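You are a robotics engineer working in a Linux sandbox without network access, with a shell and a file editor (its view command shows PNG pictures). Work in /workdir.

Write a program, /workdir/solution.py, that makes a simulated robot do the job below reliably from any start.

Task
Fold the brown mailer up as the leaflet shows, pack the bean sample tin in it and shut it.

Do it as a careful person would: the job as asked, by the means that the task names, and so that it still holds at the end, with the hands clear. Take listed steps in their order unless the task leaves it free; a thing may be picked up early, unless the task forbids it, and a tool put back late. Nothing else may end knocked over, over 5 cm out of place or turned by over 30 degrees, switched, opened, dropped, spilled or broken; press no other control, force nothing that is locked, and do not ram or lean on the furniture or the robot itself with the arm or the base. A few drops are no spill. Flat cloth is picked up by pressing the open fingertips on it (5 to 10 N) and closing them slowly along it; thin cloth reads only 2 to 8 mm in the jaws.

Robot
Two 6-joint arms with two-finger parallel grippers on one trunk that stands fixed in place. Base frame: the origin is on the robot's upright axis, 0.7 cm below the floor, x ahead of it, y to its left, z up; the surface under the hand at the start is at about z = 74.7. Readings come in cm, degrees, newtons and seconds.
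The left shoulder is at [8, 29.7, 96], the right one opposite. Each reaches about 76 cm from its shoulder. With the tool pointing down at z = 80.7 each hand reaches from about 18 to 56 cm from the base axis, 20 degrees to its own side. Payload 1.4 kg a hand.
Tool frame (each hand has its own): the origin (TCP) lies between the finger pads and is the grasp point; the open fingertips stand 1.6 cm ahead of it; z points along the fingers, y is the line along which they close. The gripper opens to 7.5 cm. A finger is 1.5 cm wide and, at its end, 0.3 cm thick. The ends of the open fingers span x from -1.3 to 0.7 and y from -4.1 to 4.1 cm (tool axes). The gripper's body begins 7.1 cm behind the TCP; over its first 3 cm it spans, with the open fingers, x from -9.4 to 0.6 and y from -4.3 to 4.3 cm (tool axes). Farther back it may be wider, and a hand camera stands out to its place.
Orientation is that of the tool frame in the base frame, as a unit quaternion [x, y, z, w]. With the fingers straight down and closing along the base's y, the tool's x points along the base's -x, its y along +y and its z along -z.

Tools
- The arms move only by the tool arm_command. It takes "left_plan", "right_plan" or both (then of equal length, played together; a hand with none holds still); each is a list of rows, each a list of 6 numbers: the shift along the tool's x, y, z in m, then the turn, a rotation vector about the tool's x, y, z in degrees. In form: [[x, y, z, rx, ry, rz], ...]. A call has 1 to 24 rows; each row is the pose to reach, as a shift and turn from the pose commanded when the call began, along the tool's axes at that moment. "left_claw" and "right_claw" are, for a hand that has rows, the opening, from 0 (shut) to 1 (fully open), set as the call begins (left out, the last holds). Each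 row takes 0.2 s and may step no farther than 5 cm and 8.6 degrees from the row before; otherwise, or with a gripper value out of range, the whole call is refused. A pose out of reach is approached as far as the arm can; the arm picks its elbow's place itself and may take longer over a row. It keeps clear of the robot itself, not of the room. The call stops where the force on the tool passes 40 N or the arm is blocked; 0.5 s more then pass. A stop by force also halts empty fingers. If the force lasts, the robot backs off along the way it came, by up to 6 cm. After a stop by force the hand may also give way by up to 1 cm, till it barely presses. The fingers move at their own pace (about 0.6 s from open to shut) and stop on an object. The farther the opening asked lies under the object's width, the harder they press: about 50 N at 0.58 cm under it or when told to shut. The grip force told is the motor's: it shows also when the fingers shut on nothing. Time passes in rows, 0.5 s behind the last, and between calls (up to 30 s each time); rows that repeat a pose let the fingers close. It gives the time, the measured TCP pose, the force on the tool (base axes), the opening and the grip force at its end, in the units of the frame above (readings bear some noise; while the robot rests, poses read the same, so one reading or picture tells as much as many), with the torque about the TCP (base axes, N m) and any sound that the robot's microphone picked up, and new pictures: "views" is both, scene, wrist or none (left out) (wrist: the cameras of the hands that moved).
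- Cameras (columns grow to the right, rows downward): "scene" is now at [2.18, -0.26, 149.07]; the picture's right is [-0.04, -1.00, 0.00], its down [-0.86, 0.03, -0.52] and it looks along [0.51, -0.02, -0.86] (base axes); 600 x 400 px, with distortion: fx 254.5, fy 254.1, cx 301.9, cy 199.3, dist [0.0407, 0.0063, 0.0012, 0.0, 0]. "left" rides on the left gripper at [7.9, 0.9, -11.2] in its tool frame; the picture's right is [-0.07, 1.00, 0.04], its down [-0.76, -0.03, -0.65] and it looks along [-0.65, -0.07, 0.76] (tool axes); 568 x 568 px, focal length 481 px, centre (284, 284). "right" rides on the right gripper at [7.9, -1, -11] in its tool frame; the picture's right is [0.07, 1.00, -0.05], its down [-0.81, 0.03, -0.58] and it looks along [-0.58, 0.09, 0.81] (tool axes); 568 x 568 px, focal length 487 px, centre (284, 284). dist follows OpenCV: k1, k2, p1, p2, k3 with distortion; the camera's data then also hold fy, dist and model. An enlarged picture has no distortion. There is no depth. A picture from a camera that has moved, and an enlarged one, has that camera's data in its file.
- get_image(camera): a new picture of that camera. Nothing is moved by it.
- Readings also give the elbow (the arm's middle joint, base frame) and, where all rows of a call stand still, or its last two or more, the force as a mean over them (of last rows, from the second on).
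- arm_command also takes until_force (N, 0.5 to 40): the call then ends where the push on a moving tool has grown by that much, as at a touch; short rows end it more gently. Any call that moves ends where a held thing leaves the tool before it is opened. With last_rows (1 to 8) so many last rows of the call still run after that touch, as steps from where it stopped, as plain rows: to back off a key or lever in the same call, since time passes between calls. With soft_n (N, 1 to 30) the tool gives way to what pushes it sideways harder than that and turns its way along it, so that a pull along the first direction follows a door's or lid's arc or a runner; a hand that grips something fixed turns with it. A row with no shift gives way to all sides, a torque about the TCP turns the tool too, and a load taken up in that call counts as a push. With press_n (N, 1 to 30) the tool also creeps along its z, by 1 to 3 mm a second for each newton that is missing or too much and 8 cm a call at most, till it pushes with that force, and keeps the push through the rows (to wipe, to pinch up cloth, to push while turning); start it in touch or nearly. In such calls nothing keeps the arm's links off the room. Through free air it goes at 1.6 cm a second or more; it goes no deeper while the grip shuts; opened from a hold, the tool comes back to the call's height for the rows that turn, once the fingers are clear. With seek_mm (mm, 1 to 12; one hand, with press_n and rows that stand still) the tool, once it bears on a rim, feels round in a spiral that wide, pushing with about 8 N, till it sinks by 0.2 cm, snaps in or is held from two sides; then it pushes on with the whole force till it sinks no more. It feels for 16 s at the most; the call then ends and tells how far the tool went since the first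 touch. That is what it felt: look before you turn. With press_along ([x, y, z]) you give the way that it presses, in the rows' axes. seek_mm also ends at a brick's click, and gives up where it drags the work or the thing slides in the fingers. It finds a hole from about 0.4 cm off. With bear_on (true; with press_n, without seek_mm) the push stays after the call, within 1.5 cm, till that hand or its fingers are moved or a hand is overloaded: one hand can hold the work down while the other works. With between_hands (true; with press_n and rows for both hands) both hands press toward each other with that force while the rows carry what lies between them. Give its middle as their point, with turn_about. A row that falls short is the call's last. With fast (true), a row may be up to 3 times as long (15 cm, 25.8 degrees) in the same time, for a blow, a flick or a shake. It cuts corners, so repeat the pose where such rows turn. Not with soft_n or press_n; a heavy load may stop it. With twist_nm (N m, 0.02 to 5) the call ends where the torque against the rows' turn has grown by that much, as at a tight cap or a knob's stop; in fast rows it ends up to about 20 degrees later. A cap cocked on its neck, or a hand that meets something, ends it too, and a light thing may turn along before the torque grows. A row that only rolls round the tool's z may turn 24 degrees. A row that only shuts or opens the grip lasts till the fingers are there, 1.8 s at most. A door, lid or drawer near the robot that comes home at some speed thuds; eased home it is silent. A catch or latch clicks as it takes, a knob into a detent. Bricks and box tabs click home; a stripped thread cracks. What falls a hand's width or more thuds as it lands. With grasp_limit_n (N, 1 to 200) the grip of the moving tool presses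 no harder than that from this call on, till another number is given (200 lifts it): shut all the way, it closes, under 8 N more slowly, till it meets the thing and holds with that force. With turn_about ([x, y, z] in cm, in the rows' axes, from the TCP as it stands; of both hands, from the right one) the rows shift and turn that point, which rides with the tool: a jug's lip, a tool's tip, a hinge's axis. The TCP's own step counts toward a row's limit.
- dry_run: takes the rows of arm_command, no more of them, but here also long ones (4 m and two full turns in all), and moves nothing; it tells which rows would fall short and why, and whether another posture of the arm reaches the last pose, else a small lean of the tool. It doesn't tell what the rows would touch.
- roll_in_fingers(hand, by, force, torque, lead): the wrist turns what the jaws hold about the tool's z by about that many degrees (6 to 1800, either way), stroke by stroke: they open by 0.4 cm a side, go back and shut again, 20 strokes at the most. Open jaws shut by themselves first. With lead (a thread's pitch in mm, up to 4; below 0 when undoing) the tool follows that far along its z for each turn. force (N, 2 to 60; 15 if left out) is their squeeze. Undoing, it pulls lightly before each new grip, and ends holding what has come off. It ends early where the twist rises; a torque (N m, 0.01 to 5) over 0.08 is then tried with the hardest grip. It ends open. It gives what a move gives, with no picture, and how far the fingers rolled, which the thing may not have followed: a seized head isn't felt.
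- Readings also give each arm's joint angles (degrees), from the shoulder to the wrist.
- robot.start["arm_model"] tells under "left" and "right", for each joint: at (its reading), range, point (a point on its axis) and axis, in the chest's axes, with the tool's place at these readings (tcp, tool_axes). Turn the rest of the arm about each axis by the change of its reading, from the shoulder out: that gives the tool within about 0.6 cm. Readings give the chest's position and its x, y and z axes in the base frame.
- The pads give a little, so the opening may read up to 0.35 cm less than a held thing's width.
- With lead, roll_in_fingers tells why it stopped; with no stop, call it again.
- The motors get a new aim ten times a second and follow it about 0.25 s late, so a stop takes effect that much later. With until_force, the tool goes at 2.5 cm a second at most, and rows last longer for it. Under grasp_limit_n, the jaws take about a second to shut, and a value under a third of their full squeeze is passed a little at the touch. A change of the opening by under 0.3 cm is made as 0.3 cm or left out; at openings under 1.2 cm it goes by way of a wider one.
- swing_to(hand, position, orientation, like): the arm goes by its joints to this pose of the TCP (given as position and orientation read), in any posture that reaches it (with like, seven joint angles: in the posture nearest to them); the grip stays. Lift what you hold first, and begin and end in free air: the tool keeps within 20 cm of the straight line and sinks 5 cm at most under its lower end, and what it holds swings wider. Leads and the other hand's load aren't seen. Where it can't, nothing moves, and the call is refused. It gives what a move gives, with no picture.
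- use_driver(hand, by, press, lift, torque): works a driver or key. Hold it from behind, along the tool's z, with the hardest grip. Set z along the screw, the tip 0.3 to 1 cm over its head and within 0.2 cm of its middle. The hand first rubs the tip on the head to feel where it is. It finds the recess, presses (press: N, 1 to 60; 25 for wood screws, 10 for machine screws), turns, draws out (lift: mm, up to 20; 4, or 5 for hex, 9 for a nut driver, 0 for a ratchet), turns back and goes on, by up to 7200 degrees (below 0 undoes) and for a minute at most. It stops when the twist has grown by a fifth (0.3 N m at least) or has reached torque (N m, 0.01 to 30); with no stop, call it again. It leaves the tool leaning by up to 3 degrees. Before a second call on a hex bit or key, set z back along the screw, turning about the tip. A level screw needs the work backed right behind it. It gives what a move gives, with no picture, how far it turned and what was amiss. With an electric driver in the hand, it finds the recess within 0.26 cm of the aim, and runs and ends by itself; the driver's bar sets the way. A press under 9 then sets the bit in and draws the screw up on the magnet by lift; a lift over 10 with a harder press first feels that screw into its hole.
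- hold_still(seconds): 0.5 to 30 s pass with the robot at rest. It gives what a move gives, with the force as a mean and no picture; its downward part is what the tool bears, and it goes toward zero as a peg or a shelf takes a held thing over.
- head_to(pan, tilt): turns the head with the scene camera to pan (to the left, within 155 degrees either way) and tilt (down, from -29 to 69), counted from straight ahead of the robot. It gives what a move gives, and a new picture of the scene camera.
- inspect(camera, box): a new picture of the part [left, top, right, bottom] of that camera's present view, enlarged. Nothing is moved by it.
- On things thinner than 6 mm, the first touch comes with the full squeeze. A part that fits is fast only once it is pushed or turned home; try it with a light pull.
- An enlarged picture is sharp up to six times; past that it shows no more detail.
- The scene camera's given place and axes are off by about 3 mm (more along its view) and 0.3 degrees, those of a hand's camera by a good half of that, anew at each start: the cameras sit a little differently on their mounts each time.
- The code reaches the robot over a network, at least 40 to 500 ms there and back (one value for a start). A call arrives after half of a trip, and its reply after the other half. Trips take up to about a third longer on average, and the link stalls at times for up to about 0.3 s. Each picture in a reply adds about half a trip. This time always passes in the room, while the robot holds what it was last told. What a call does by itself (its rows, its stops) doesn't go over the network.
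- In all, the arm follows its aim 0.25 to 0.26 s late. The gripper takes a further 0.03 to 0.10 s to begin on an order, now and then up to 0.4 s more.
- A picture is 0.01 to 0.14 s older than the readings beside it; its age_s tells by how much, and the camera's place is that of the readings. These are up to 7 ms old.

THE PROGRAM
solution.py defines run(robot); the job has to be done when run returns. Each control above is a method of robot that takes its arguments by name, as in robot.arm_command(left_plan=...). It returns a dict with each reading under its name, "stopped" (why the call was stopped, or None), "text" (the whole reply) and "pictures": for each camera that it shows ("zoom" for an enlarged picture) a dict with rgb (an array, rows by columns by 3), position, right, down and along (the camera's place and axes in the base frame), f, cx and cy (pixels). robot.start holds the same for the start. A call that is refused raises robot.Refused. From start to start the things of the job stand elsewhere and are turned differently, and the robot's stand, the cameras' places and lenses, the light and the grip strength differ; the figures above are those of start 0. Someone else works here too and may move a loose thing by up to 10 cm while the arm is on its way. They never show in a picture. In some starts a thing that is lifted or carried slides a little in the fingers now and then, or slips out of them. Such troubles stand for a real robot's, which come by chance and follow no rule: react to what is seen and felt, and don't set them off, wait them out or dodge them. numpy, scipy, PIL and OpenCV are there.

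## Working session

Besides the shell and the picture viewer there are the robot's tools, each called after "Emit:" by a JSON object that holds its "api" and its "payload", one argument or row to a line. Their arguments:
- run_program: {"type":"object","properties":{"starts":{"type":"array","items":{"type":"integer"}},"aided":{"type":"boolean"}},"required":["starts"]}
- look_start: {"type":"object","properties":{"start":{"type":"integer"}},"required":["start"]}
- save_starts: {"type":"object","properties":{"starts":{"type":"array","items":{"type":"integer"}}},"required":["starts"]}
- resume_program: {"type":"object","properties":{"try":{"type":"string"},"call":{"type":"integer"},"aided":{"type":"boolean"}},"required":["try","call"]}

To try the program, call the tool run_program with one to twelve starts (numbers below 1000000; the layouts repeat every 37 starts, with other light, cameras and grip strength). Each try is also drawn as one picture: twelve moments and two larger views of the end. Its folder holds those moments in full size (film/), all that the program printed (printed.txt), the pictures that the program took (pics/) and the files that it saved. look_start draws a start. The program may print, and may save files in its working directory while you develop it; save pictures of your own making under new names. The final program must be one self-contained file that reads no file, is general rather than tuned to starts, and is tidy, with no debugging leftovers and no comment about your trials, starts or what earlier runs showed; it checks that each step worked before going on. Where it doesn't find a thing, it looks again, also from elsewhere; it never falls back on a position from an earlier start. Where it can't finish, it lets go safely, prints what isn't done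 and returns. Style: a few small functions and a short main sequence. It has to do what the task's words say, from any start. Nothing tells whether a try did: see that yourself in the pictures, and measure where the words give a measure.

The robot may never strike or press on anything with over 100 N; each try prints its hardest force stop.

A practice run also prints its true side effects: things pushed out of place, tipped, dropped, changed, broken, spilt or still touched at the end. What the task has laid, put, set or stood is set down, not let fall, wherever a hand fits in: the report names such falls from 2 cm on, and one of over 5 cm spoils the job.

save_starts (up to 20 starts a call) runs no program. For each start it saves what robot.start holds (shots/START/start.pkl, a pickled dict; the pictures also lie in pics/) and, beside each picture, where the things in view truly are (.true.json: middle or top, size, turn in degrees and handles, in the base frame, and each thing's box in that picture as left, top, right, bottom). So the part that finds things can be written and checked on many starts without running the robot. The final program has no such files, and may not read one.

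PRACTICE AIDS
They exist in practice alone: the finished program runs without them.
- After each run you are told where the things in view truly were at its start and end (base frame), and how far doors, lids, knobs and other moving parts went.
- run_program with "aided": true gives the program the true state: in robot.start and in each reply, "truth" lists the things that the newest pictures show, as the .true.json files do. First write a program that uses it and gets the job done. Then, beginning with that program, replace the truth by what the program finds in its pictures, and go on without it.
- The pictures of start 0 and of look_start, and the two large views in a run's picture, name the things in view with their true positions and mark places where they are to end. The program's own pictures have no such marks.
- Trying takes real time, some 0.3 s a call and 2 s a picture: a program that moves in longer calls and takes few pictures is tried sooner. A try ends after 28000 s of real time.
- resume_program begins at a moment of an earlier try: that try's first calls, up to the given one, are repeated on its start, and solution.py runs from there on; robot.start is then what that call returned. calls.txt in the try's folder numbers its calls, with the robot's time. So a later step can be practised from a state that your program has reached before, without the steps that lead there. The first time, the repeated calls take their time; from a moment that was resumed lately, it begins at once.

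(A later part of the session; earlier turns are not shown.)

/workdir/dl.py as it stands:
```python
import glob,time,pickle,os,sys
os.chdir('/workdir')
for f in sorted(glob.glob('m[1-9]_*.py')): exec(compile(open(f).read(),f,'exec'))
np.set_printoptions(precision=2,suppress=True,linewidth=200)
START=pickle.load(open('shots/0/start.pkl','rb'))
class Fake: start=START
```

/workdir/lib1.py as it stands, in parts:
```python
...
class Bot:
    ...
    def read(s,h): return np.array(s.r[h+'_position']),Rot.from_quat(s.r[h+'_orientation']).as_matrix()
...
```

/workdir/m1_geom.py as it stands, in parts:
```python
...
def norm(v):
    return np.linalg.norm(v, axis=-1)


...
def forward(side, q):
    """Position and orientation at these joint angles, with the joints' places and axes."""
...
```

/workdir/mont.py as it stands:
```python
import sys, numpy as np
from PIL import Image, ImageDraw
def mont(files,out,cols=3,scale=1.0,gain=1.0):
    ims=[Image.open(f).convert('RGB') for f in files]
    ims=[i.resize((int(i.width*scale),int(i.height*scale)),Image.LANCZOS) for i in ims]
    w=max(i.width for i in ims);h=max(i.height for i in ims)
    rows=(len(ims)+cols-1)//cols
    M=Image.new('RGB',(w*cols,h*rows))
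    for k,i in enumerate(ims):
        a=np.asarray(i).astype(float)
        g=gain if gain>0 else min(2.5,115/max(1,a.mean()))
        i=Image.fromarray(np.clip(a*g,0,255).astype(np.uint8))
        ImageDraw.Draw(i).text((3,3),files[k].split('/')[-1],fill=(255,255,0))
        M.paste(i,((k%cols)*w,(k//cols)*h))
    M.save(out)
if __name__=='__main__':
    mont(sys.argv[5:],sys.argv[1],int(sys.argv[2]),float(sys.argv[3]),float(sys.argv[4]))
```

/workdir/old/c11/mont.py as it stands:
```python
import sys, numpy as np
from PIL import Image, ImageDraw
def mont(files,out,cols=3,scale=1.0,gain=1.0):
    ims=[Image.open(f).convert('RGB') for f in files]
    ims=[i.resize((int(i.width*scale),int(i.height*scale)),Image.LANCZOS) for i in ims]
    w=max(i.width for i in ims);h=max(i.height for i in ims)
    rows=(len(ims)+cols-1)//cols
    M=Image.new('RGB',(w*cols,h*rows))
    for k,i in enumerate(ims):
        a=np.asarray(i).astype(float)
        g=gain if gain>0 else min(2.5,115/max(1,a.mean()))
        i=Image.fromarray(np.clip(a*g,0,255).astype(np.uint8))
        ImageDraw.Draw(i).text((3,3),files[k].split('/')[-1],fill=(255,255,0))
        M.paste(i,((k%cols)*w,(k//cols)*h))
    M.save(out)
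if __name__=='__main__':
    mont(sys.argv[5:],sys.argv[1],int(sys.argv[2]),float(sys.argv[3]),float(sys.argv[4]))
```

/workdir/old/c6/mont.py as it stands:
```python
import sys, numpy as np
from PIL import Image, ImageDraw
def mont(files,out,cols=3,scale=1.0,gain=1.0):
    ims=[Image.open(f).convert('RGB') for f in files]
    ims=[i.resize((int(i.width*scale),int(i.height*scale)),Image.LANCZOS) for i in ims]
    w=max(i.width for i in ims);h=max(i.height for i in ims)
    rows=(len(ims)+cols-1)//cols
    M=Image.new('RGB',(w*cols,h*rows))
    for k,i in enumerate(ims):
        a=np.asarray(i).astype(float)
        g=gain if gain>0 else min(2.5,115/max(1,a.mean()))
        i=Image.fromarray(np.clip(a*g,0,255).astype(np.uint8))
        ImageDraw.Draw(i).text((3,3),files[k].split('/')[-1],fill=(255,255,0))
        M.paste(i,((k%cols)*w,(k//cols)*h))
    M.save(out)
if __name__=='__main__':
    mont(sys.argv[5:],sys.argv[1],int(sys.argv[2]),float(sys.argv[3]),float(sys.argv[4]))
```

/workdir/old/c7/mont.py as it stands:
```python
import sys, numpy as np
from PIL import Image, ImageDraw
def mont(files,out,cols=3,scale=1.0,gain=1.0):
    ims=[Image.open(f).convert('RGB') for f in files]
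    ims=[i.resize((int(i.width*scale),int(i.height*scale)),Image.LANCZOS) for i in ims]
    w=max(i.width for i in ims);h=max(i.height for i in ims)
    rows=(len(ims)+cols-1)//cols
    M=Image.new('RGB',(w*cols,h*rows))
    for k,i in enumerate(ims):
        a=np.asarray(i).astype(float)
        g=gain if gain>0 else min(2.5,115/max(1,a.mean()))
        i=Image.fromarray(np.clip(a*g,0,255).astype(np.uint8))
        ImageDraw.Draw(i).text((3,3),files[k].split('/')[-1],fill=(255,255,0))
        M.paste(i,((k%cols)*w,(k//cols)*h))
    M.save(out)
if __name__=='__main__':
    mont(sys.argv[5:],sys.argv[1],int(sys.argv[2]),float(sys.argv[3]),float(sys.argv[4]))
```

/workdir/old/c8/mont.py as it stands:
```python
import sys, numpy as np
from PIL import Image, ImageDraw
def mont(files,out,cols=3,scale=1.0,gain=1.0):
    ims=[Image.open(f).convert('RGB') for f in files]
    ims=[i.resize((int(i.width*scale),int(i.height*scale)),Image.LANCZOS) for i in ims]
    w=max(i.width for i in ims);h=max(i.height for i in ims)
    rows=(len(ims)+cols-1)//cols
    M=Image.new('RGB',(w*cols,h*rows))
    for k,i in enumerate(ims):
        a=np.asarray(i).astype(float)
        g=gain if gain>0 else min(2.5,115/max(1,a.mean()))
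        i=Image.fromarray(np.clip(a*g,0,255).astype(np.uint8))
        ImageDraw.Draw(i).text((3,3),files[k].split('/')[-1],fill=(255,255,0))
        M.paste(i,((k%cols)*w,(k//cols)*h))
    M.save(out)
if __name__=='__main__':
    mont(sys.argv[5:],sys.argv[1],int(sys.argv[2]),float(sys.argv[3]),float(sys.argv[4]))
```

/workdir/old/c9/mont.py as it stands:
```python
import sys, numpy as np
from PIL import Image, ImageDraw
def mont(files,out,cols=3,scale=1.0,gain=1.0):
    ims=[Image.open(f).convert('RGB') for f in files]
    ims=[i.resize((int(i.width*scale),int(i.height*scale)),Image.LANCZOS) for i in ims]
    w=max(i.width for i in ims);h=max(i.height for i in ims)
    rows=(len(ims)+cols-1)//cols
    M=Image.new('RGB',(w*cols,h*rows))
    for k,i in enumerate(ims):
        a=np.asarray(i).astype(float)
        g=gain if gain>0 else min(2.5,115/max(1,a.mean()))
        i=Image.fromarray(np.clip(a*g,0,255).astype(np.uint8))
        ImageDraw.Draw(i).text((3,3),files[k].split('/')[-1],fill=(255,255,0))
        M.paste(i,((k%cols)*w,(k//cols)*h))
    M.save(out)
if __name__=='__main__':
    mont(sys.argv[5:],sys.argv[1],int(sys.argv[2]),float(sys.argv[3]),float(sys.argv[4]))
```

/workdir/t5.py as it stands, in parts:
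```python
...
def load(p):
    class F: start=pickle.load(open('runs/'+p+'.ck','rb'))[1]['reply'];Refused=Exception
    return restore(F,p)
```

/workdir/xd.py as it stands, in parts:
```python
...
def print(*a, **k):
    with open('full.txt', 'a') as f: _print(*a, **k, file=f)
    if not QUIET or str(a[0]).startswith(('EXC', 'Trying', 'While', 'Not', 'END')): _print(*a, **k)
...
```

```bash
cd /workdir
cat m4_vision.py m4_wision.py; ls runs/097_start10/pics/*.png | head -5 | tr '\n' ' '; ls runs/097_start8/pics/*.png | tail -9| tr '\n' ' '
```

```text
# ---------------------------------------------------------------- seeing

def camera_axes(pic):
    return np.column_stack([pic['right'], pic['down'], pic['along']])


def project(pic, points):
    x, y, z = np.moveaxis((points - pic['position']) @ camera_axes(pic), -1, 0)
    x, y = x / np.maximum(z, .1), y / np.maximum(z, .1)
    k1, k2, p1, p2, k3 = pic.get('dist', np.zeros(5))
    r = x * x + y * y
    radial = 1 + r * (k1 + r * (k2 + r * k3))
    return np.stack([pic['f'] * (x * radial + 2 * p1 * x * y + p2 * (r + 2 * x * x)) + pic['cx'] - .5,
                     pic.get('fy', pic['f']) * (y * radial + 2 * p2 * x * y + p1 * (r + 2 * y * y)) + pic['cy'] - .5], -1)


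def sample(image, pixels):
    return map_coordinates(image, np.moveaxis(pixels[..., ::-1], -1, 0), order=1, mode='nearest')


def blur(image, sigma):
    return cv2.GaussianBlur(np.asarray(image, np.float32), (0, 0), sigma)


def redness(rgb):
    rgb = blur(rgb, 1.2) + 4
    return np.log(rgb[..., 0] / rgb[..., 1])


def signed_distance(mask):
    """Distance in pixels from the mask's border, negative inside."""
    outside, inside = (cv2.distanceTransform(m.astype(np.uint8), cv2.DIST_L2, 0) for m in (~mask, mask))
    return np.where(mask, .5 - inside, outside - .5)


def make_blank_map():
    numbers = np.zeros((2000, 2000), np.uint8)
    for number, panel in enumerate(PANELS.values(), 1):
        cv2.fillPoly(numbers, [np.int32((panel.corners[:, :2] + 40) * 25 * 16)], number, shift=4)
    return numbers


BLANK_MAP = make_blank_map()
BLANK_FIELD = signed_distance(BLANK_MAP > 0) / 25 + .02


def blank_distance(points):
    """How far points in the mailer's axes lie outside the flat blank's outline."""
    return sample(BLANK_FIELD, (points[..., :2] + 40) * 25)


def outline_rays(pic):
    """Rays, in the camera's axes, along the border between brown card and green table."""
    red = redness(pic['rgb'])
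    down, across = np.gradient(blur(red, 1.2))
    rows, columns = np.nonzero(cv2.Canny(np.int16(across * 1e4), np.int16(down * 1e4), 250, 400, L2gradient=True))
    pixels = np.column_stack([columns, rows])
    way = unit(np.column_stack([across[rows, columns], down[rows, columns]]))
    profile = sample(red, pixels + np.arange(-6, 7)[:, None, None] * way)
    low, high = profile[:2].mean(0), profile[-2:].mean(0)
    step = (high - low) * (high > .04) * (low > -.55)
    clean = step > max(.25, .8 * np.percentile(np.r_[step, 0], 85))
    shift = (.5 - (profile[2:-2] - low)[:, clean] / (high - low)[clean]).sum(0)
    pixels = (pixels[clean] + shift[:, None] * way[clean])[::3]
    return np.column_stack([pixels + .5 - [pic['cx'], pic['cy']], np.full(len(pixels), pic['f'])])


def outline_misfit(mailer, eye, rays):
    eye, rays = mailer.local(eye), rays @ turn(mailer.place[3] * Z)
    slopes = rays / np.minimum(rays[:, 2:], -1)
    return np.minimum(*(blank_distance(eye + (z - eye[2]) * slopes) for z in (0, CARD)))


def fit(misfit, start, spread, scales, usual=None):
    """Robust least squares, from coarse to fine, with a weak pull towards the usual values."""
    usual, found = start if usual is None else usual, start
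    for scale in scales:
        def cost(x):
            e = misfit(x) / scale
            return np.r_[.3 * e / np.hypot(1, e), (x - usual) / spread]
        found = least_squares(lambda t: cost(found + (t - 1) * spread), np.ones(len(start)), diff_step=.001,
                              max_nfev=12, ftol=1e-3).x * spread - spread + found
    return found


PLAN_STEP = .5
PLAN = np.stack(np.meshgrid(np.arange(0, 100, PLAN_STEP), np.arange(-65, 85, PLAN_STEP), [0.]), -1)[:, :, 0]


def from_above(pic, height):
    """The picture redrawn as a plan of the level at this height."""
    return cv2.remap(pic['rgb'], np.float32(project(pic, PLAN + height * Z)), None, cv2.INTER_LINEAR)


def best_match(plan, weights, reach, yaws):
    """Where and how turned a pattern of weights fits a plan best: the match, x, y and the yaw."""
    count = int(reach / PLAN_STEP)
    grid = np.stack(np.meshgrid(*[np.arange(-count, count + 1) * PLAN_STEP] * 2, [0.]), -1)[:, :, 0]
    plan, found = np.pad(np.float32(plan), count, mode='edge'), []
    for yaw in yaws:
        high, low = weights(grid @ turn(yaw * Z))
        pattern = np.float32(high / high.sum() - low / low.sum())
        _, match, _, (column, row) = cv2.minMaxLoc(cv2.matchTemplate(plan, pattern, cv2.TM_CCORR))
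        found.append((match, *PLAN[row, column, :2], yaw))
    return max(found)


def spot_blank(pic, table):
    """The rough place of the flat blank in a wide picture, or None."""
    def weights(points):
        return blank_distance(points) < 0, abs(blank_distance(points) - 2) < 2
    plan = np.clip(redness(from_above(pic, table)), -.2, .2)
    match, x, y, yaw = best_match(plan, weights, 37, range(-225, 135, 5))
    return [x, y, table, yaw] if match > .13 else None


def spot_tin(pic, table):
    """The rough place of the tin in a wide picture, by its pale label on the dark teal lid, or None."""
    def weights(points):
        along, across = abs(points[..., 0]), abs(points[..., 1])
        return (along < 3.3) & (across < 1.8), (abs(along - 5.1) < .8) & (across < 2.2)
    plan = blur(from_above(pic, table + TIN[2]), .6) + 4
    match, x, y, yaw = best_match(np.clip(np.log(plan[..., 0] / plan[..., 1]), -.9, -.1), weights, 7, range(0, 180, 10))
    return np.array([x, y, table, yaw]) if match > .25 else None


def fit_tin(pic, place):
    """The tin's exact place from its label in a close picture, or None."""
    grid = np.stack(np.meshgrid(*[np.arange(-100, 101) / 10] * 2, [TIN[2]]), -1)[:, :, 0] + place[:3]
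    red = sample(blur(pic['rgb'][..., 0], 1), project(pic, grid))
    pale = np.uint8(red > .6 * np.percentile(red[80:121, 80:121], 80))
    pale = cv2.morphologyEx(pale, cv2.MORPH_OPEN, np.ones((3, 3)))
    for contour in cv2.findContours(pale, cv2.RETR_LIST, cv2.CHAIN_APPROX_SIMPLE)[0]:
        middle, sides, yaw = cv2.minAreaRect(contour)
        if norm(np.sort(sides) / 10 - LABEL) < .8:
            return np.array([*grid[0, 0, :2] + np.array(middle) / 10, place[2], yaw + 90 * (sides[1] > sides[0])])
    return None


def map_table(pic, mailer):
    """The table's front and right edges (inward normals and offsets), and balls that fence off the leaflet."""
    red = redness(from_above(pic, mailer.place[2]))
    distance = blank_distance(mailer.local(PLAN))
    table, card = np.percentile(red[abs(distance - 4) < 2], 40), np.median(red[distance < -1])
    green = cv2.morphologyEx(np.uint8(red < .75 * table + .25 * card), cv2.MORPH_OPEN, np.ones((7, 7)))
    _, labels = cv2.connectedComponents(green | np.uint8(distance < 2))
    top = (labels == np.median(labels[distance < 0])) & (green > 0)
    points = PLAN[top]

    def support(way):
        return np.sum((points @ way < (points @ way).min() + 1) & (points[:, 0] > MOUNT_SHADOW + 2))
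    inward = max((turn(angle * Z) @ U for angle in np.arange(-35, 80, .5)), key=support)
    offset = (points @ inward).min() - .5
    normals = np.column_stack([inward, np.cross(Z, inward)])
    strange = np.uint8(~top & (distance > 2) & (PLAN @ inward > offset + 35) & (PLAN[..., 0] > MOUNT_SHADOW))
    strange = cv2.morphologyEx(strange, cv2.MORPH_OPEN, cv2.getStructuringElement(cv2.MORPH_ELLIPSE, (17, 17)))
    rim = PLAN[abs(signed_distance(strange > 0) + 6) < .5][::3]
    fence = [np.column_stack([rim + .5 * h * unit(rim) + (mailer.place[2] + h) * Z, np.full(len(rim), 3.2)])
             for h in range(1, 27, 5)]
    return (normals, (points @ normals).min(0) - .5), np.vstack(fence)


def fit_blank(pic, place, height_spread):
    rays = outline_rays(pic) @ camera_axes(pic).T

    def misfit(x):
        return outline_misfit(Mailer(x[:4]), pic['position'], rays) - x[4]
    found = fit(misfit, np.r_[place, 0], np.array([5, 5, height_spread, 15, .05]), (1.5, .5, .15))
    return found[:4], np.sum(abs(misfit(found)) < .2)


def take_view(arm, mailer, pic):
    """What is needed of a hand camera's picture: the joint angles, and the eye and rays in the hand's axes."""
    p, R, _ = arm.read
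    return arm.link_angles(), R.T @ (pic['position'] - p), outline_rays(pic) @ camera_axes(pic).T @ R, mailer


def camera_mount(arm, q, errors):
    p, R, _ = arm.corrected(q, errors)
    return Pose(p + R @ errors[18:21], R @ turn(errors[21:]))


def true_picture(arm, pic):
    """A hand camera's picture with the camera's place as calibrated."""
    p, R, _ = camera_mount(arm, arm.link_angles(), arm.errors)
    R = R @ arm.read.R.T
    return {**pic, 'position': p + R @ (pic['position'] - arm.read.p), **{way: R @ pic[way] for way in ('right', 'down', 'along')}}


def locate_hand(arm, view, scales):
    """The pose of the camera's mount at which the flat blank looks as in this view, or None."""
    q, eye, rays, mailer = view
    p, R, _ = camera_mount(arm, q, arm.errors)
    rays = rays[abs(outline_misfit(mailer, p + R @ eye, rays @ R.T)) < 2.5 * scales[0]]

    def misfit(x):
        return outline_misfit(mailer, p + x[:3] + turn(x[3:]) @ R @ eye, rays @ (turn(x[3:]) @ R).T)
    found = fit(misfit, np.zeros(6), np.repeat([.7, 2.5], 3), scales)
    if np.sum(abs(misfit(found)) < .1) < max(80, .6 * len(rays)):
        return None
    return Pose(p + found[:3], turn(found[3:]) @ R)


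def fit_arm(arm):
    """Fit the arm's errors to its views of the flat blank. Gives the number of views that agree."""
    def misfit(errors):
        pairs = [(camera_mount(arm, q, errors), pose) for q, pose in seen if pose is not None]
        return np.ravel([[a.p - b.p, turn_of(a.R @ b.R.T) / 4] for a, b in pairs])
    for scales in ((1.6, .6, .2, .06), (.5, .2, .06)):
        seen = [(view[0], locate_hand(arm, view, scales)) for view in arm.views]
        arm.errors = fit(misfit, arm.errors, 12 * ERROR_SPREAD, (1, .3), USUAL_ERRORS)
    return np.sum(norm(misfit(arm.errors).reshape(-1, 6)) < .5)


NAMES = list(PANELS)
CHAINS = [('back', 'lid', -1.4), ('lid', 'tuck', -2), ('right outer', 'right inner', -1.6), ('left outer', 'left inner', -1.6)]


def make_rim_pieces():
    """The ends of short pieces of all panels' rims, and the panel that each belongs to."""
    rims = [rim_points(panel.corners) for panel in PANELS.values()]
    return (np.concatenate([np.stack([rim, np.roll(rim, -1, 0)], 1) for rim in rims]),
            np.repeat(range(len(rims)), list(map(len, rims))))


RIM_PIECES, RIM_OWNERS = make_rim_pieces()


def in_sight(points, eye, R, t):
    """Which points no panel hides from the eye, with the panels turned by R and shifted by t."""
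    points, eye = (points - t[:, None]) @ R, (eye - t[:, None]) @ R
    share = points[..., 2:] - CARD / 2
    share /= points[..., 2:] - eye[..., 2:]
    cells = np.int32(np.clip(points[..., :2] + share * (eye - points)[..., :2] + 40, 0, 79) * 25)
    hit = BLANK_MAP[cells[..., 1], cells[..., 0]] == np.arange(len(R))[:, None] + 1
    return ~(hit & (share[..., 0] > .005)).any(0)


def likeness(pic, arms):
    """A function that tells how well a mailer's outline and edges agree with this picture, around the arms."""
    light = np.log(blur(pic['rgb'], .8) + 6)
    brown = light[..., 0] - light[..., 2]
    free = np.ones_like(brown)
    for *centre, radius in arms:
        depth = (centre - pic['position']) @ pic['along']
        cv2.circle(free, np.int32(project(pic, np.array(centre))), int((radius + .6) * pic['f'] / depth), 0, -1)
    low, high = np.percentile(brown, [40, 97])
    for _ in range(3):
        low, high = (np.median(brown[(brown > (low + high) / 2) == side]) for side in (False, True))
    card = np.clip((2 * brown - low - high) / (high - low) * 1.5, -free, 1)
    down, across = np.gradient(light[..., 0]) * (signed_distance(card > .2) < -2)
    edges = np.sqrt([blur((cos(a) * down - sin(a) * across) ** 2, .8) for a in range(0, 180, 30)])
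    edges = np.tanh((edges - 2 * np.median(edges[:, card > .5])).clip(0) / EDGE_STRENGTH).reshape(6, -1)

    def score(mailer):
        R, t = mailer.frames()
        ends = RIM_PIECES @ R[RIM_OWNERS].transpose(0, 2, 1) + t[RIM_OWNERS, None]
        skin = CARD / 2 * R[RIM_OWNERS, :, 2]
        a, b, *faces = np.int32(16 * project(pic, mailer.world(np.array([*ends.swapaxes(0, 1), ends[:, 0] + skin,
                                                                          ends[:, 0] - skin]))))
        shape, lines = np.zeros((2, *card.shape), np.uint8)
        for face, k in product(faces, range(len(R))):
            cv2.fillPoly(shape, [face[RIM_OWNERS == k]], 1, shift=4)
        slopes = np.round(atan(*(b - a).T[::-1]) / 30) % 6
        seen = in_sight(ends.mean(1), mailer.local(pic['position']), R, t)
        for k in range(6):
            cv2.polylines(lines, np.stack([a, b], 1)[seen & (slopes == k)], False, k + 1, 2, shift=4)
        drawn = np.flatnonzero(lines > 0)
        return ((cv2.mean(card, shape)[0] * cv2.countNonZero(shape) + EDGE_WEIGHT * edges[lines.flat[drawn] - 1, drawn].sum())
                * (norm(pic['position'] - mailer.place[:3]) * 0 + 85 / pic['f']) ** 2 + ends[..., 2].clip(max=0).sum())
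    return score


EDGE_STRENGTH, EDGE_WEIGHT = .05, 2


def fit_mailer(score, guess, loose):
    """The mailer that scores best near the guess, by its place and the angles of the loose creases."""
    def changed(x):
        return Mailer(guess.place + [x[0] / 6, x[1] / 6, 0, x[2] / 2],
                      {**guess.folds, **{name: guess.folds[name] + by for name, by in zip(loose, x[3:])}})

    def merit(x):
        mailer = changed(x)
        if not -60 < min(mailer.folds.values()) <= max(mailer.folds.values()) < 125:
            return -np.inf
        return score(mailer) - .2 * np.log1p((x[3:] / 6) ** 2).sum()
    ways = list(np.eye(3 + len(loose)))
    ways += [ways[3 + loose.index(a)] + k * ways[3 + loose.index(b)] for a, b, k in CHAINS if a in loose and b in loose]

    def climb(x, stages):
        best = merit(x)
        for step, count, some in stages:
            for way in some:
                best, x = max([(best, x)] + [(merit(x + k * step * way), x + k * step * way)
                                             for k in range(-count, count + 1) if k], key=lambda pair: pair[0])
        return best, x
    starts = [climb(0 * ways[0], [(9, 6, ways[:3])] * 3 + [(2, 3, ways[:3])] * 2)[1]]
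    starts += [0 * ways[0]] * int(norm(starts[0]) > 3)
    stages = [(4, 3, ways[3:]), (2, 2, ways), (5, 20, ways[3:]), (2, 3, ways), (4, 5, ways[3:]), (2, 2, ways)]
    _, x = max((climb(x, stages) for x in starts), key=lambda pair: pair[0])
    return changed(climb(x, [(1, 2, ways), (.5, 1, ways)] * 2)[1])
runs/097_start10/pics/000_left.png runs/097_start10/pics/000_right.png runs/097_start10/pics/000_scene.png runs/097_start10/pics/008_scene.png runs/097_start10/pics/009_zoom.png runs/097_start8/pics/626_zoom.png runs/097_start8/pics/634_zoom.png runs/097_start8/pics/649_zoom.png runs/097_start8/pics/692_zoom.png runs/097_start8/pics/693_scene.png runs/097_start8/pics/694_scene.png runs/097_start8/pics/695_scene.png runs/097_start8/pics/696_scene.png runs/097_start8/pics/697_scene.png 
```

```bash
cd /workdir && ls runs/097_start10/pics/*.png | sed -n 4,8p | tr '\n' ' '; ls runs/097_start10/pics/*_zoom.png | tr '\n' ' '; python3 mont.py pics/a.png 2 1.1 1.3 $(ls runs/097_start10/pics/*.png | sed -n 6,7p) runs/097_start8/pics/693_scene.png runs/097_start8/pics/694_scene.png; grep -c . runs/097_start10/full.txt; grep -v ">>" runs/097_start10/full.txt | cut -c1-150
```

```text
runs/097_start10/pics/008_scene.png runs/097_start10/pics/009_zoom.png runs/097_start10/pics/010_scene.png runs/097_start10/pics/011_zoom.png runs/097_start10/pics/015_left.png runs/097_start10/pics/009_zoom.png runs/097_start10/pics/011_zoom.png runs/097_start10/pics/083_zoom.png runs/097_start10/pics/097_zoom.png runs/097_start10/pics/109_zoom.png runs/097_start10/pics/120_zoom.png 46
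  calibrated left 5 5
  calibrated right 4 5
station [ 42.    8.   73.7 -90. ] blank [ 42.9   8.1  73.7 -47.8] tin [ 63.6  10.8  73.7 180. ] edge 48 21
## 48 slide the tin aside 77s
  slide right [63.6 10.8 77.1] [ 72.  -26.   77.1] [ 0.7  0.2 -0.7] 1.0
## 65 slide the tin aside 108s
  slide right [71.4 -0.6 77.1] [ 62.  -18.   77.1] [ 0.8  0.2 -0.5] 1.6
Trying to slide the tin aside: a hand was stopped while it slid something
While letting go: the right hand was stopped on its way
While letting go: the right hand was stopped on its way
While letting go: the right hand was stopped on its way
## 77 slide the tin aside 128s
  slide right [71.8 -6.3 77.1] [ 62.  -18.   77.1] [ 0.8  0.2 -0.5] 1.6
Trying to slide the tin aside: a hand was stopped while it slid something
While letting go: the right hand was stopped on its way
While letting go: the right hand was stopped on its way
While letting go: the right hand was stopped on its way
## 88 slide the tin aside 145s
  slide right [72.3 -7.  77.1] [ 62.  -18.   77.1] [ 0.8  0.2 -0.5] 1.6
Trying to slide the tin aside: a hand was stopped while it slid something
While letting go: the right hand was stopped on its way
While letting go: the right hand was stopped on its way
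While letting go: the right hand was stopped on its way
EXC Failed('could not slide the tin aside') [('main', 1884), ('make_room', 1682), ('ensure', 1651)]
END 160s
```

View /workdir/pics/a.png

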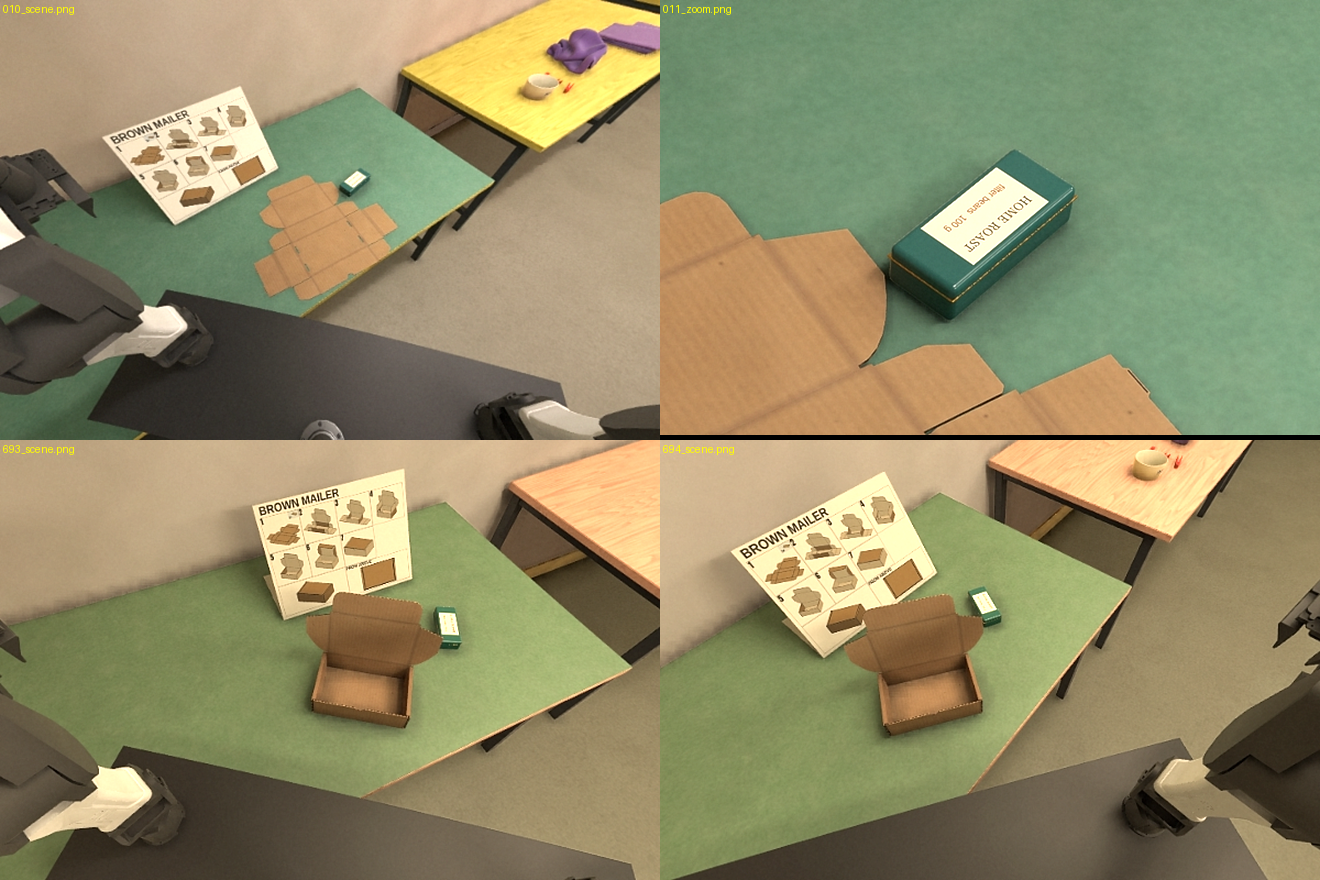

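```bash
cd /workdir && cat > t6.py <<'EOF'
exec(open('/workdir/dl.py').read())
np.set_printoptions(precision=0)
L=pickle.load(open('runs/097_start10/log.pkl','rb'))
k=[i for i,l in enumerate(L) if not l[1]][0]
for l in L[k-16:k+6]: print(int(l[1]),l[2],l[3]-l[2],l[4],l[5],forward(l[0],l[2])[0])
A=[l for f in glob.glob('runs/09*/log.pkl') for l in pickle.load(open(f,'rb')) if not l[4].any()]
for lo in range(20,100,10):
    F=[norm(np.array(l[5])) for l in A if lo<=l[2][2]<lo+10]
    if F: print(lo,len(F),np.percentile(F,[50,95,100]))
EOF
python3 t6.py; grep -m2 "stopped in row" runs/097_start10/printed.txt runs/097_start10/full.txt | cut -c1-200
```

```text
1 [ 36.  72.  44.  17. 103.  94.] [ 0.  2. -1. -2.  1.  1.] [0. 0. 0.] [-10.8, -7.2, 2.1] [63. 12. 81.]
1 [ 36.  76.  47.  16. 103.  94.] [-0.  6.  2. 11.  1. -3.] [  0.   0. -10.] [-4.8, -3.2, 10.6] [62. 11. 75.]
1 [14. 65. 71.  4. 84. 77.] [-4.  2.  2.  8.  9. -3.] [  1.  -4. -10.] [1.1, 8.8, 5.3] [65. -9. 74.]
1 [-3. 72. 57. 17. 72. 64.] [-4.  5.  0.  3. 11. -2.] [  1.  -4. -10.] [-11.3, 8.4, 11.1] [ 68. -23.  73.]
1 [-3. 72. 56. 17. 72. 64.] [-4.  2.  1. -1. 14. -1.] [  2.  -5. -10.] [-2.4, 7.9, 8.9] [ 69. -24.  74.]
1 [-3. 71. 57. 16. 74. 64.] [-5.  2.  0. -2. 15. -1.] [  4.  -7. -10.] [-3.5, 9.0, 9.8] [ 69. -24.  74.]
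1 [-4. 71. 56. 14. 77. 64.] [-4.  2.  0. -2. 13. -1.] [  5.  -8. -10.] [-5.8, 8.1, 8.4] [ 70. -27.  74.]
1 [-5. 71. 56. 13. 81. 64.] [-4.  2.  0. -2. 11. -1.] [  6.  -9. -10.] [-7.8, 7.3, 6.6] [ 71. -29.  74.]
1 [-6. 71. 56. 13. 82. 64.] [-3.  2.  1. -0.  6. -1.] [  6.  -8. -10.] [-3.0, 4.8, 6.3] [ 71. -30.  74.]
1 [-6. 71. 56. 13. 82. 64.] [-2.  2.  1.  1.  5. -1.] [  5.  -7. -10.] [-1.0, 3.7, 6.1] [ 71. -30.  74.]
1 [-8. 63. 61. 12. 73. 62.] [-0. -2. -2.  2. -1.  0.] [0. 0. 0.] [0.0, 0.7, -3.7] [ 71. -30.  80.]
1 [-54.  -6.  91.  66.  88.   7.] [-1. -1.  2.  1.  1. -1.] [0. 0. 0.] [3.1, -3.1, 3.2] [ 26. -55. 106.]
1 [-60. -15.  95.  73.  90.  -0.] [-1. -1.  1.  1.  1. -1.] [0. 0. 0.] [3.2, -2.8, 3.6] [ 19. -53. 107.]
1 [ 7. 52. 68.  7. 98. 70.] [-0.  1. -1. -2.  1.  1.] [0. 0. 0.] [-11.3, -1.6, -0.4] [ 72. -20.  88.]
1 [ 24.  69.  62. -11. 100.  87.] [ 0.  2. -2. -2.  1.  1.] [0. 0. 0.] [-10.2, -5.9, 2.6] [71.  0. 81.]
1 [ 24.  73.  61. -13.  99.  88.] [-0.  7.  3. 14.  1. -4.] [  0.   0. -10.] [-5.7, -1.7, 14.7] [71. -0. 78.]
0 [ 14.  66.  82. -27.  97.  80.] [ -8. -10.  28.   3. -10.  -5.] [ -4.  -2. -10.] [9.6, 7.0, -1.4] [ 70. -12.  75.]
0 [ 15.  66.  83. -30.  99.  78.] [  0. -15.  19.  -4.   0.   3.] [0. 0. 0.] [8.0, 4.1, -0.6] [ 70. -12.  75.]
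0 [ 15.  66.  81. -26.  99.  77.] [-60. -66.  12.  79.  -9. -63.] [0. 0. 0.] [5.1, 3.8, 0.8] [ 70. -12.  75.]
0 [ 15.  66.  83. -30. 100.  76.] [  1. -15.  18.  -3.   1.   3.] [0. 0. 0.] [8.3, 3.0, 0.7] [ 70. -12.  75.]
0 [ 15.  66.  82. -26. 101.  76.] [-61. -66.  12.  80. -10. -61.] [0. 0. 0.] [6.5, 4.0, 0.3] [ 70. -12.  75.]
0 [ 16.  66.  83. -30. 102.  74.] [  1. -15.  18.  -4.   1.   3.] [0. 0. 0.] [8.4, 2.8, 0.6] [ 70. -12.  75.]
20 1 [6. 6. 6.]
30 11 [ 6. 13. 13.]
40 41 [11. 14. 15.]
50 60 [11. 13. 14.]
60 49 [10. 12. 12.]
70 62 [ 8. 10. 12.]
80 96 [ 7.  9. 11.]
90 389 [ 4.  7. 16.]
runs/097_start10/full.txt:  >> stopped in row 19 (right hand): the force on the tool passed its limit at 57 N (the readings are from after the stop); the command
runs/097_start10/full.txt:  >> stopped in row 3 (right hand): the force on the tool passed its limit at 52 N (the readings are from after the stop); the commande
```

```bash
cd /workdir && ls && wc -l m*.py x*.py && cat m1_geom.py
```

```text
dev.py
dl.py
e.py
fake.py
ft
lay.pkl
lay2.pkl
lg.py
lib1.py
m1_geom.py
m2_motion.py
m3_model.py
m4_vision.py
m4_wision.py
m5_bench.py
m6_skills.py
m6_tidy.py
m7_steps.py
m8_shut.py
m9_main.py
mk
mo.py
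model0.py
mont.py
old
pics
rec.pkl
runs
sh.py
shots
solution.py
start0
sub.py
t1.py
t2.py
t3.py
t4.py
t5.py
t6.py
tv.py
x1.py
x2.py
x3.py
x4.py
x5.py
x6.py
x7.py
x8.py
xd.py
  147 m1_geom.py
  153 m2_motion.py
  129 m3_model.py
  214 m4_vision.py
   89 m4_wision.py
  139 m5_bench.py
  234 m6_skills.py
  115 m6_tidy.py
  268 m7_steps.py
  115 m8_shut.py
  162 m9_main.py
    8 mo.py
   27 model0.py
   17 mont.py
   17 x1.py
   18 x2.py
    3 x3.py
    3 x4.py
    3 x5.py
    3 x6.py
    7 x7.py
    8 x8.py
  116 xd.py
 1995 total
"""Fold the brown mailer as its leaflet shows, pack the bean sample tin and shut it.

Lengths are in cm, angles in degrees, forces in N. A hand's position is that of its fingertips.
The mailer's own axes: U to its right, V towards its lid, Z up, from the table under its middle.
"""
import re
from collections import namedtuple
from itertools import product

import cv2
import numpy as np
from scipy.ndimage import map_coordinates
from scipy.optimize import least_squares
from scipy.spatial import ConvexHull
from scipy.spatial.distance import cdist
from scipy.spatial.transform import Rotation

U, V, Z = np.eye(3)
NIL, NOTHING = np.zeros(3), np.zeros((0, 4))
Pose = namedtuple('Pose', 'p R force', defaults=[NIL])


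class Failed(Exception):
    """A step could not be done."""


# ---------------------------------------------------------------- geometry

def sin(a):
    return np.sin(np.radians(a))


def cos(a):
    return np.cos(np.radians(a))


def atan(y, x):
    return np.degrees(np.arctan2(y, x))


def norm(v):
    return np.linalg.norm(v, axis=-1)


def unit(v):
    return np.asarray(v, float) / norm(v)[..., None]


def turn(vector):
    return cv2.Rodrigues(np.radians(np.asarray(vector, float)))[0]


def turn_of(R):
    return Rotation.from_matrix(R).as_rotvec(degrees=True)


def axes(z, x):
    """The orientation with this z axis whose x axis is nearest to x."""
    z = unit(z)
    y = unit(np.cross(z, x))
    return np.column_stack([np.cross(y, z), y, z])


def between(a, b, count):
    """So many even steps from pose a to pose b, without a itself."""
    swing = turn_of(a.R.T @ b.R)
    return [Pose(a.p + k * (b.p - a.p), a.R @ turn(k * swing), a.force + k * (b.force - a.force))
            for k in np.arange(1, count + 1) / count]


def step_count(a, b, shift, angle):
    return int(max(norm(b.p - a.p) / shift, norm(turn_of(a.R.T @ b.R)) / angle, norm(b.force - a.force) / 4)) + 1


# ---------------------------------------------------------------- the arms

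UPPER_ARM, FOREARM, WRIST, ELBOW_BEND = 26.4, 25.22, 7.39, 14.1
TOOL = np.array([4.4, 0, 18.4])
TCP_TO_TIP = 1.6
MOUNT_FRONT, MOUNT_TOP, MOUNT_SHADOW = 15.5, 89.3, 22
JOINT_LOW = np.array([-148, -88, 2, -88, 2, -118])
JOINT_HIGH = np.array([173, 118, 175, 88, 178, 118])


def shoulder(side):
    return np.array([6, 30 * side, 96.])


def inverse(side, p, R):
    """Joint angles for a pose, and how far they are from the nearest limit."""
    d = p - R @ TOOL - shoulder(side)
    heading = atan(d[1], d[0])
    out, across, _ = turn(heading * Z).T
    pitch = atan(R[:, 2] @ out, R[2, 2]) % 360
    yaw = np.degrees(np.arcsin(np.clip(R[:, 2] @ across, -1, 1)))
    r, h = d @ out - 2 - WRIST * sin(pitch), d[2] - WRIST * cos(pitch)
    fold = (r * r + h * h - UPPER_ARM ** 2 - FOREARM ** 2) / (2 * UPPER_ARM * FOREARM)
    elbow = np.degrees(np.arccos(np.clip(fold, -1, 1)))
    lift = atan(r, h) - atan(FOREARM * sin(elbow), UPPER_ARM + FOREARM * cos(elbow))
    x = cos(pitch) * out - sin(pitch) * Z
    q = np.array([-side * heading, lift, elbow + ELBOW_BEND, pitch - lift - elbow - ELBOW_BEND,
                  90 + side * yaw, side * atan(x @ R[:, 1], x @ R[:, 0])])
    return q, min(*(q - JOINT_LOW), *(JOINT_HIGH - q), 5 * (UPPER_ARM + FOREARM - np.hypot(r, h)))


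def forward(side, q):
    """Position and orientation at these joint angles, with the joints' places and axes."""
    out, across, _ = turn(-side * q[0] * Z).T
    pitch = q[1:4].sum()
    slopes = np.array([90, q[1], q[1] + q[2] - ELBOW_BEND, pitch, pitch + 90])[:, None]
    links = sin(slopes) * out + cos(slopes) * Z
    places = shoulder(side) + np.cumsum([NIL, *links[:4] * [[2], [UPPER_ARM], [FOREARM], [WRIST]], NIL], 0)
    R = np.column_stack([links[4], across, links[3]]) @ turn(side * (90 - q[4]) * U) @ turn(-side * q[5] * Z)
    return (places[-1] + R @ TOOL, R, places,
            np.array([-side * Z, across, across, across, -side * links[4], -side * R[:, 2]]))


def hand_balls(gap):
    """Balls (x, y, z, radius) that make up a gripper and its camera, in the hand's axes."""
    finger = [(0, .15, .5, .5), (0, .3, 1.5, .6), (-1.3, .3, 1.5, .6), *((x, .45, 3, .75) for x in (-.1, -1.5, -2.8)),
              *((x, 1, 5, 1.1) for x in (-.5, -2.5, -4.6)), *((x, 1.4, 7, 1.5) for x in (-.8, -3.2, -5.6, -8))]
    return np.array([(x, s * (gap / 2 + y), -back, r) for s in (1, -1) for x, y, back, r in finger]
                    + [(x, y, -9.1, 1.9) for x in (-1, -4.4, -7.8) for y in (-3, 0, 3)]
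                    + [(-4.4, 0, -back, 3.1) for back in (12, 15, 18.4)]
                    + [(1, 0, -13.5, 1.3), (4, 0, -13.5, 1.3), (7.9, 0, -12.7, 2.5)])


SHUT_HAND = hand_balls(0)


def arm_balls(side, q, gap):
    p, R, places, spins = forward(side, q)
    hand = SHUT_HAND.copy()
    hand[:26, 1] += np.sign(hand[:26, 1]) * gap / 2
    hand[:, :3] = p + hand[:, :3] @ R.T
    limb = [*np.linspace(places[2], places[3], 6), places[4] + 5.5 * side * spins[4]]
    return np.vstack([hand, np.column_stack([limb, [6.5, 5, 4.5, 4.5, 4.5, 4.5, 3.8]])])


def ball_gap(some, others):
    return (cdist(some[:, :3], others[:, :3]) - some[:, 3:] - others[:, 3]).min(initial=99)



def mount_gap(balls):
    x, _, z, r = balls.T
    return min(np.hypot(np.maximum(x - MOUNT_FRONT, 0), np.maximum(z - MOUNT_TOP, 0)) - r) - 1.5
```

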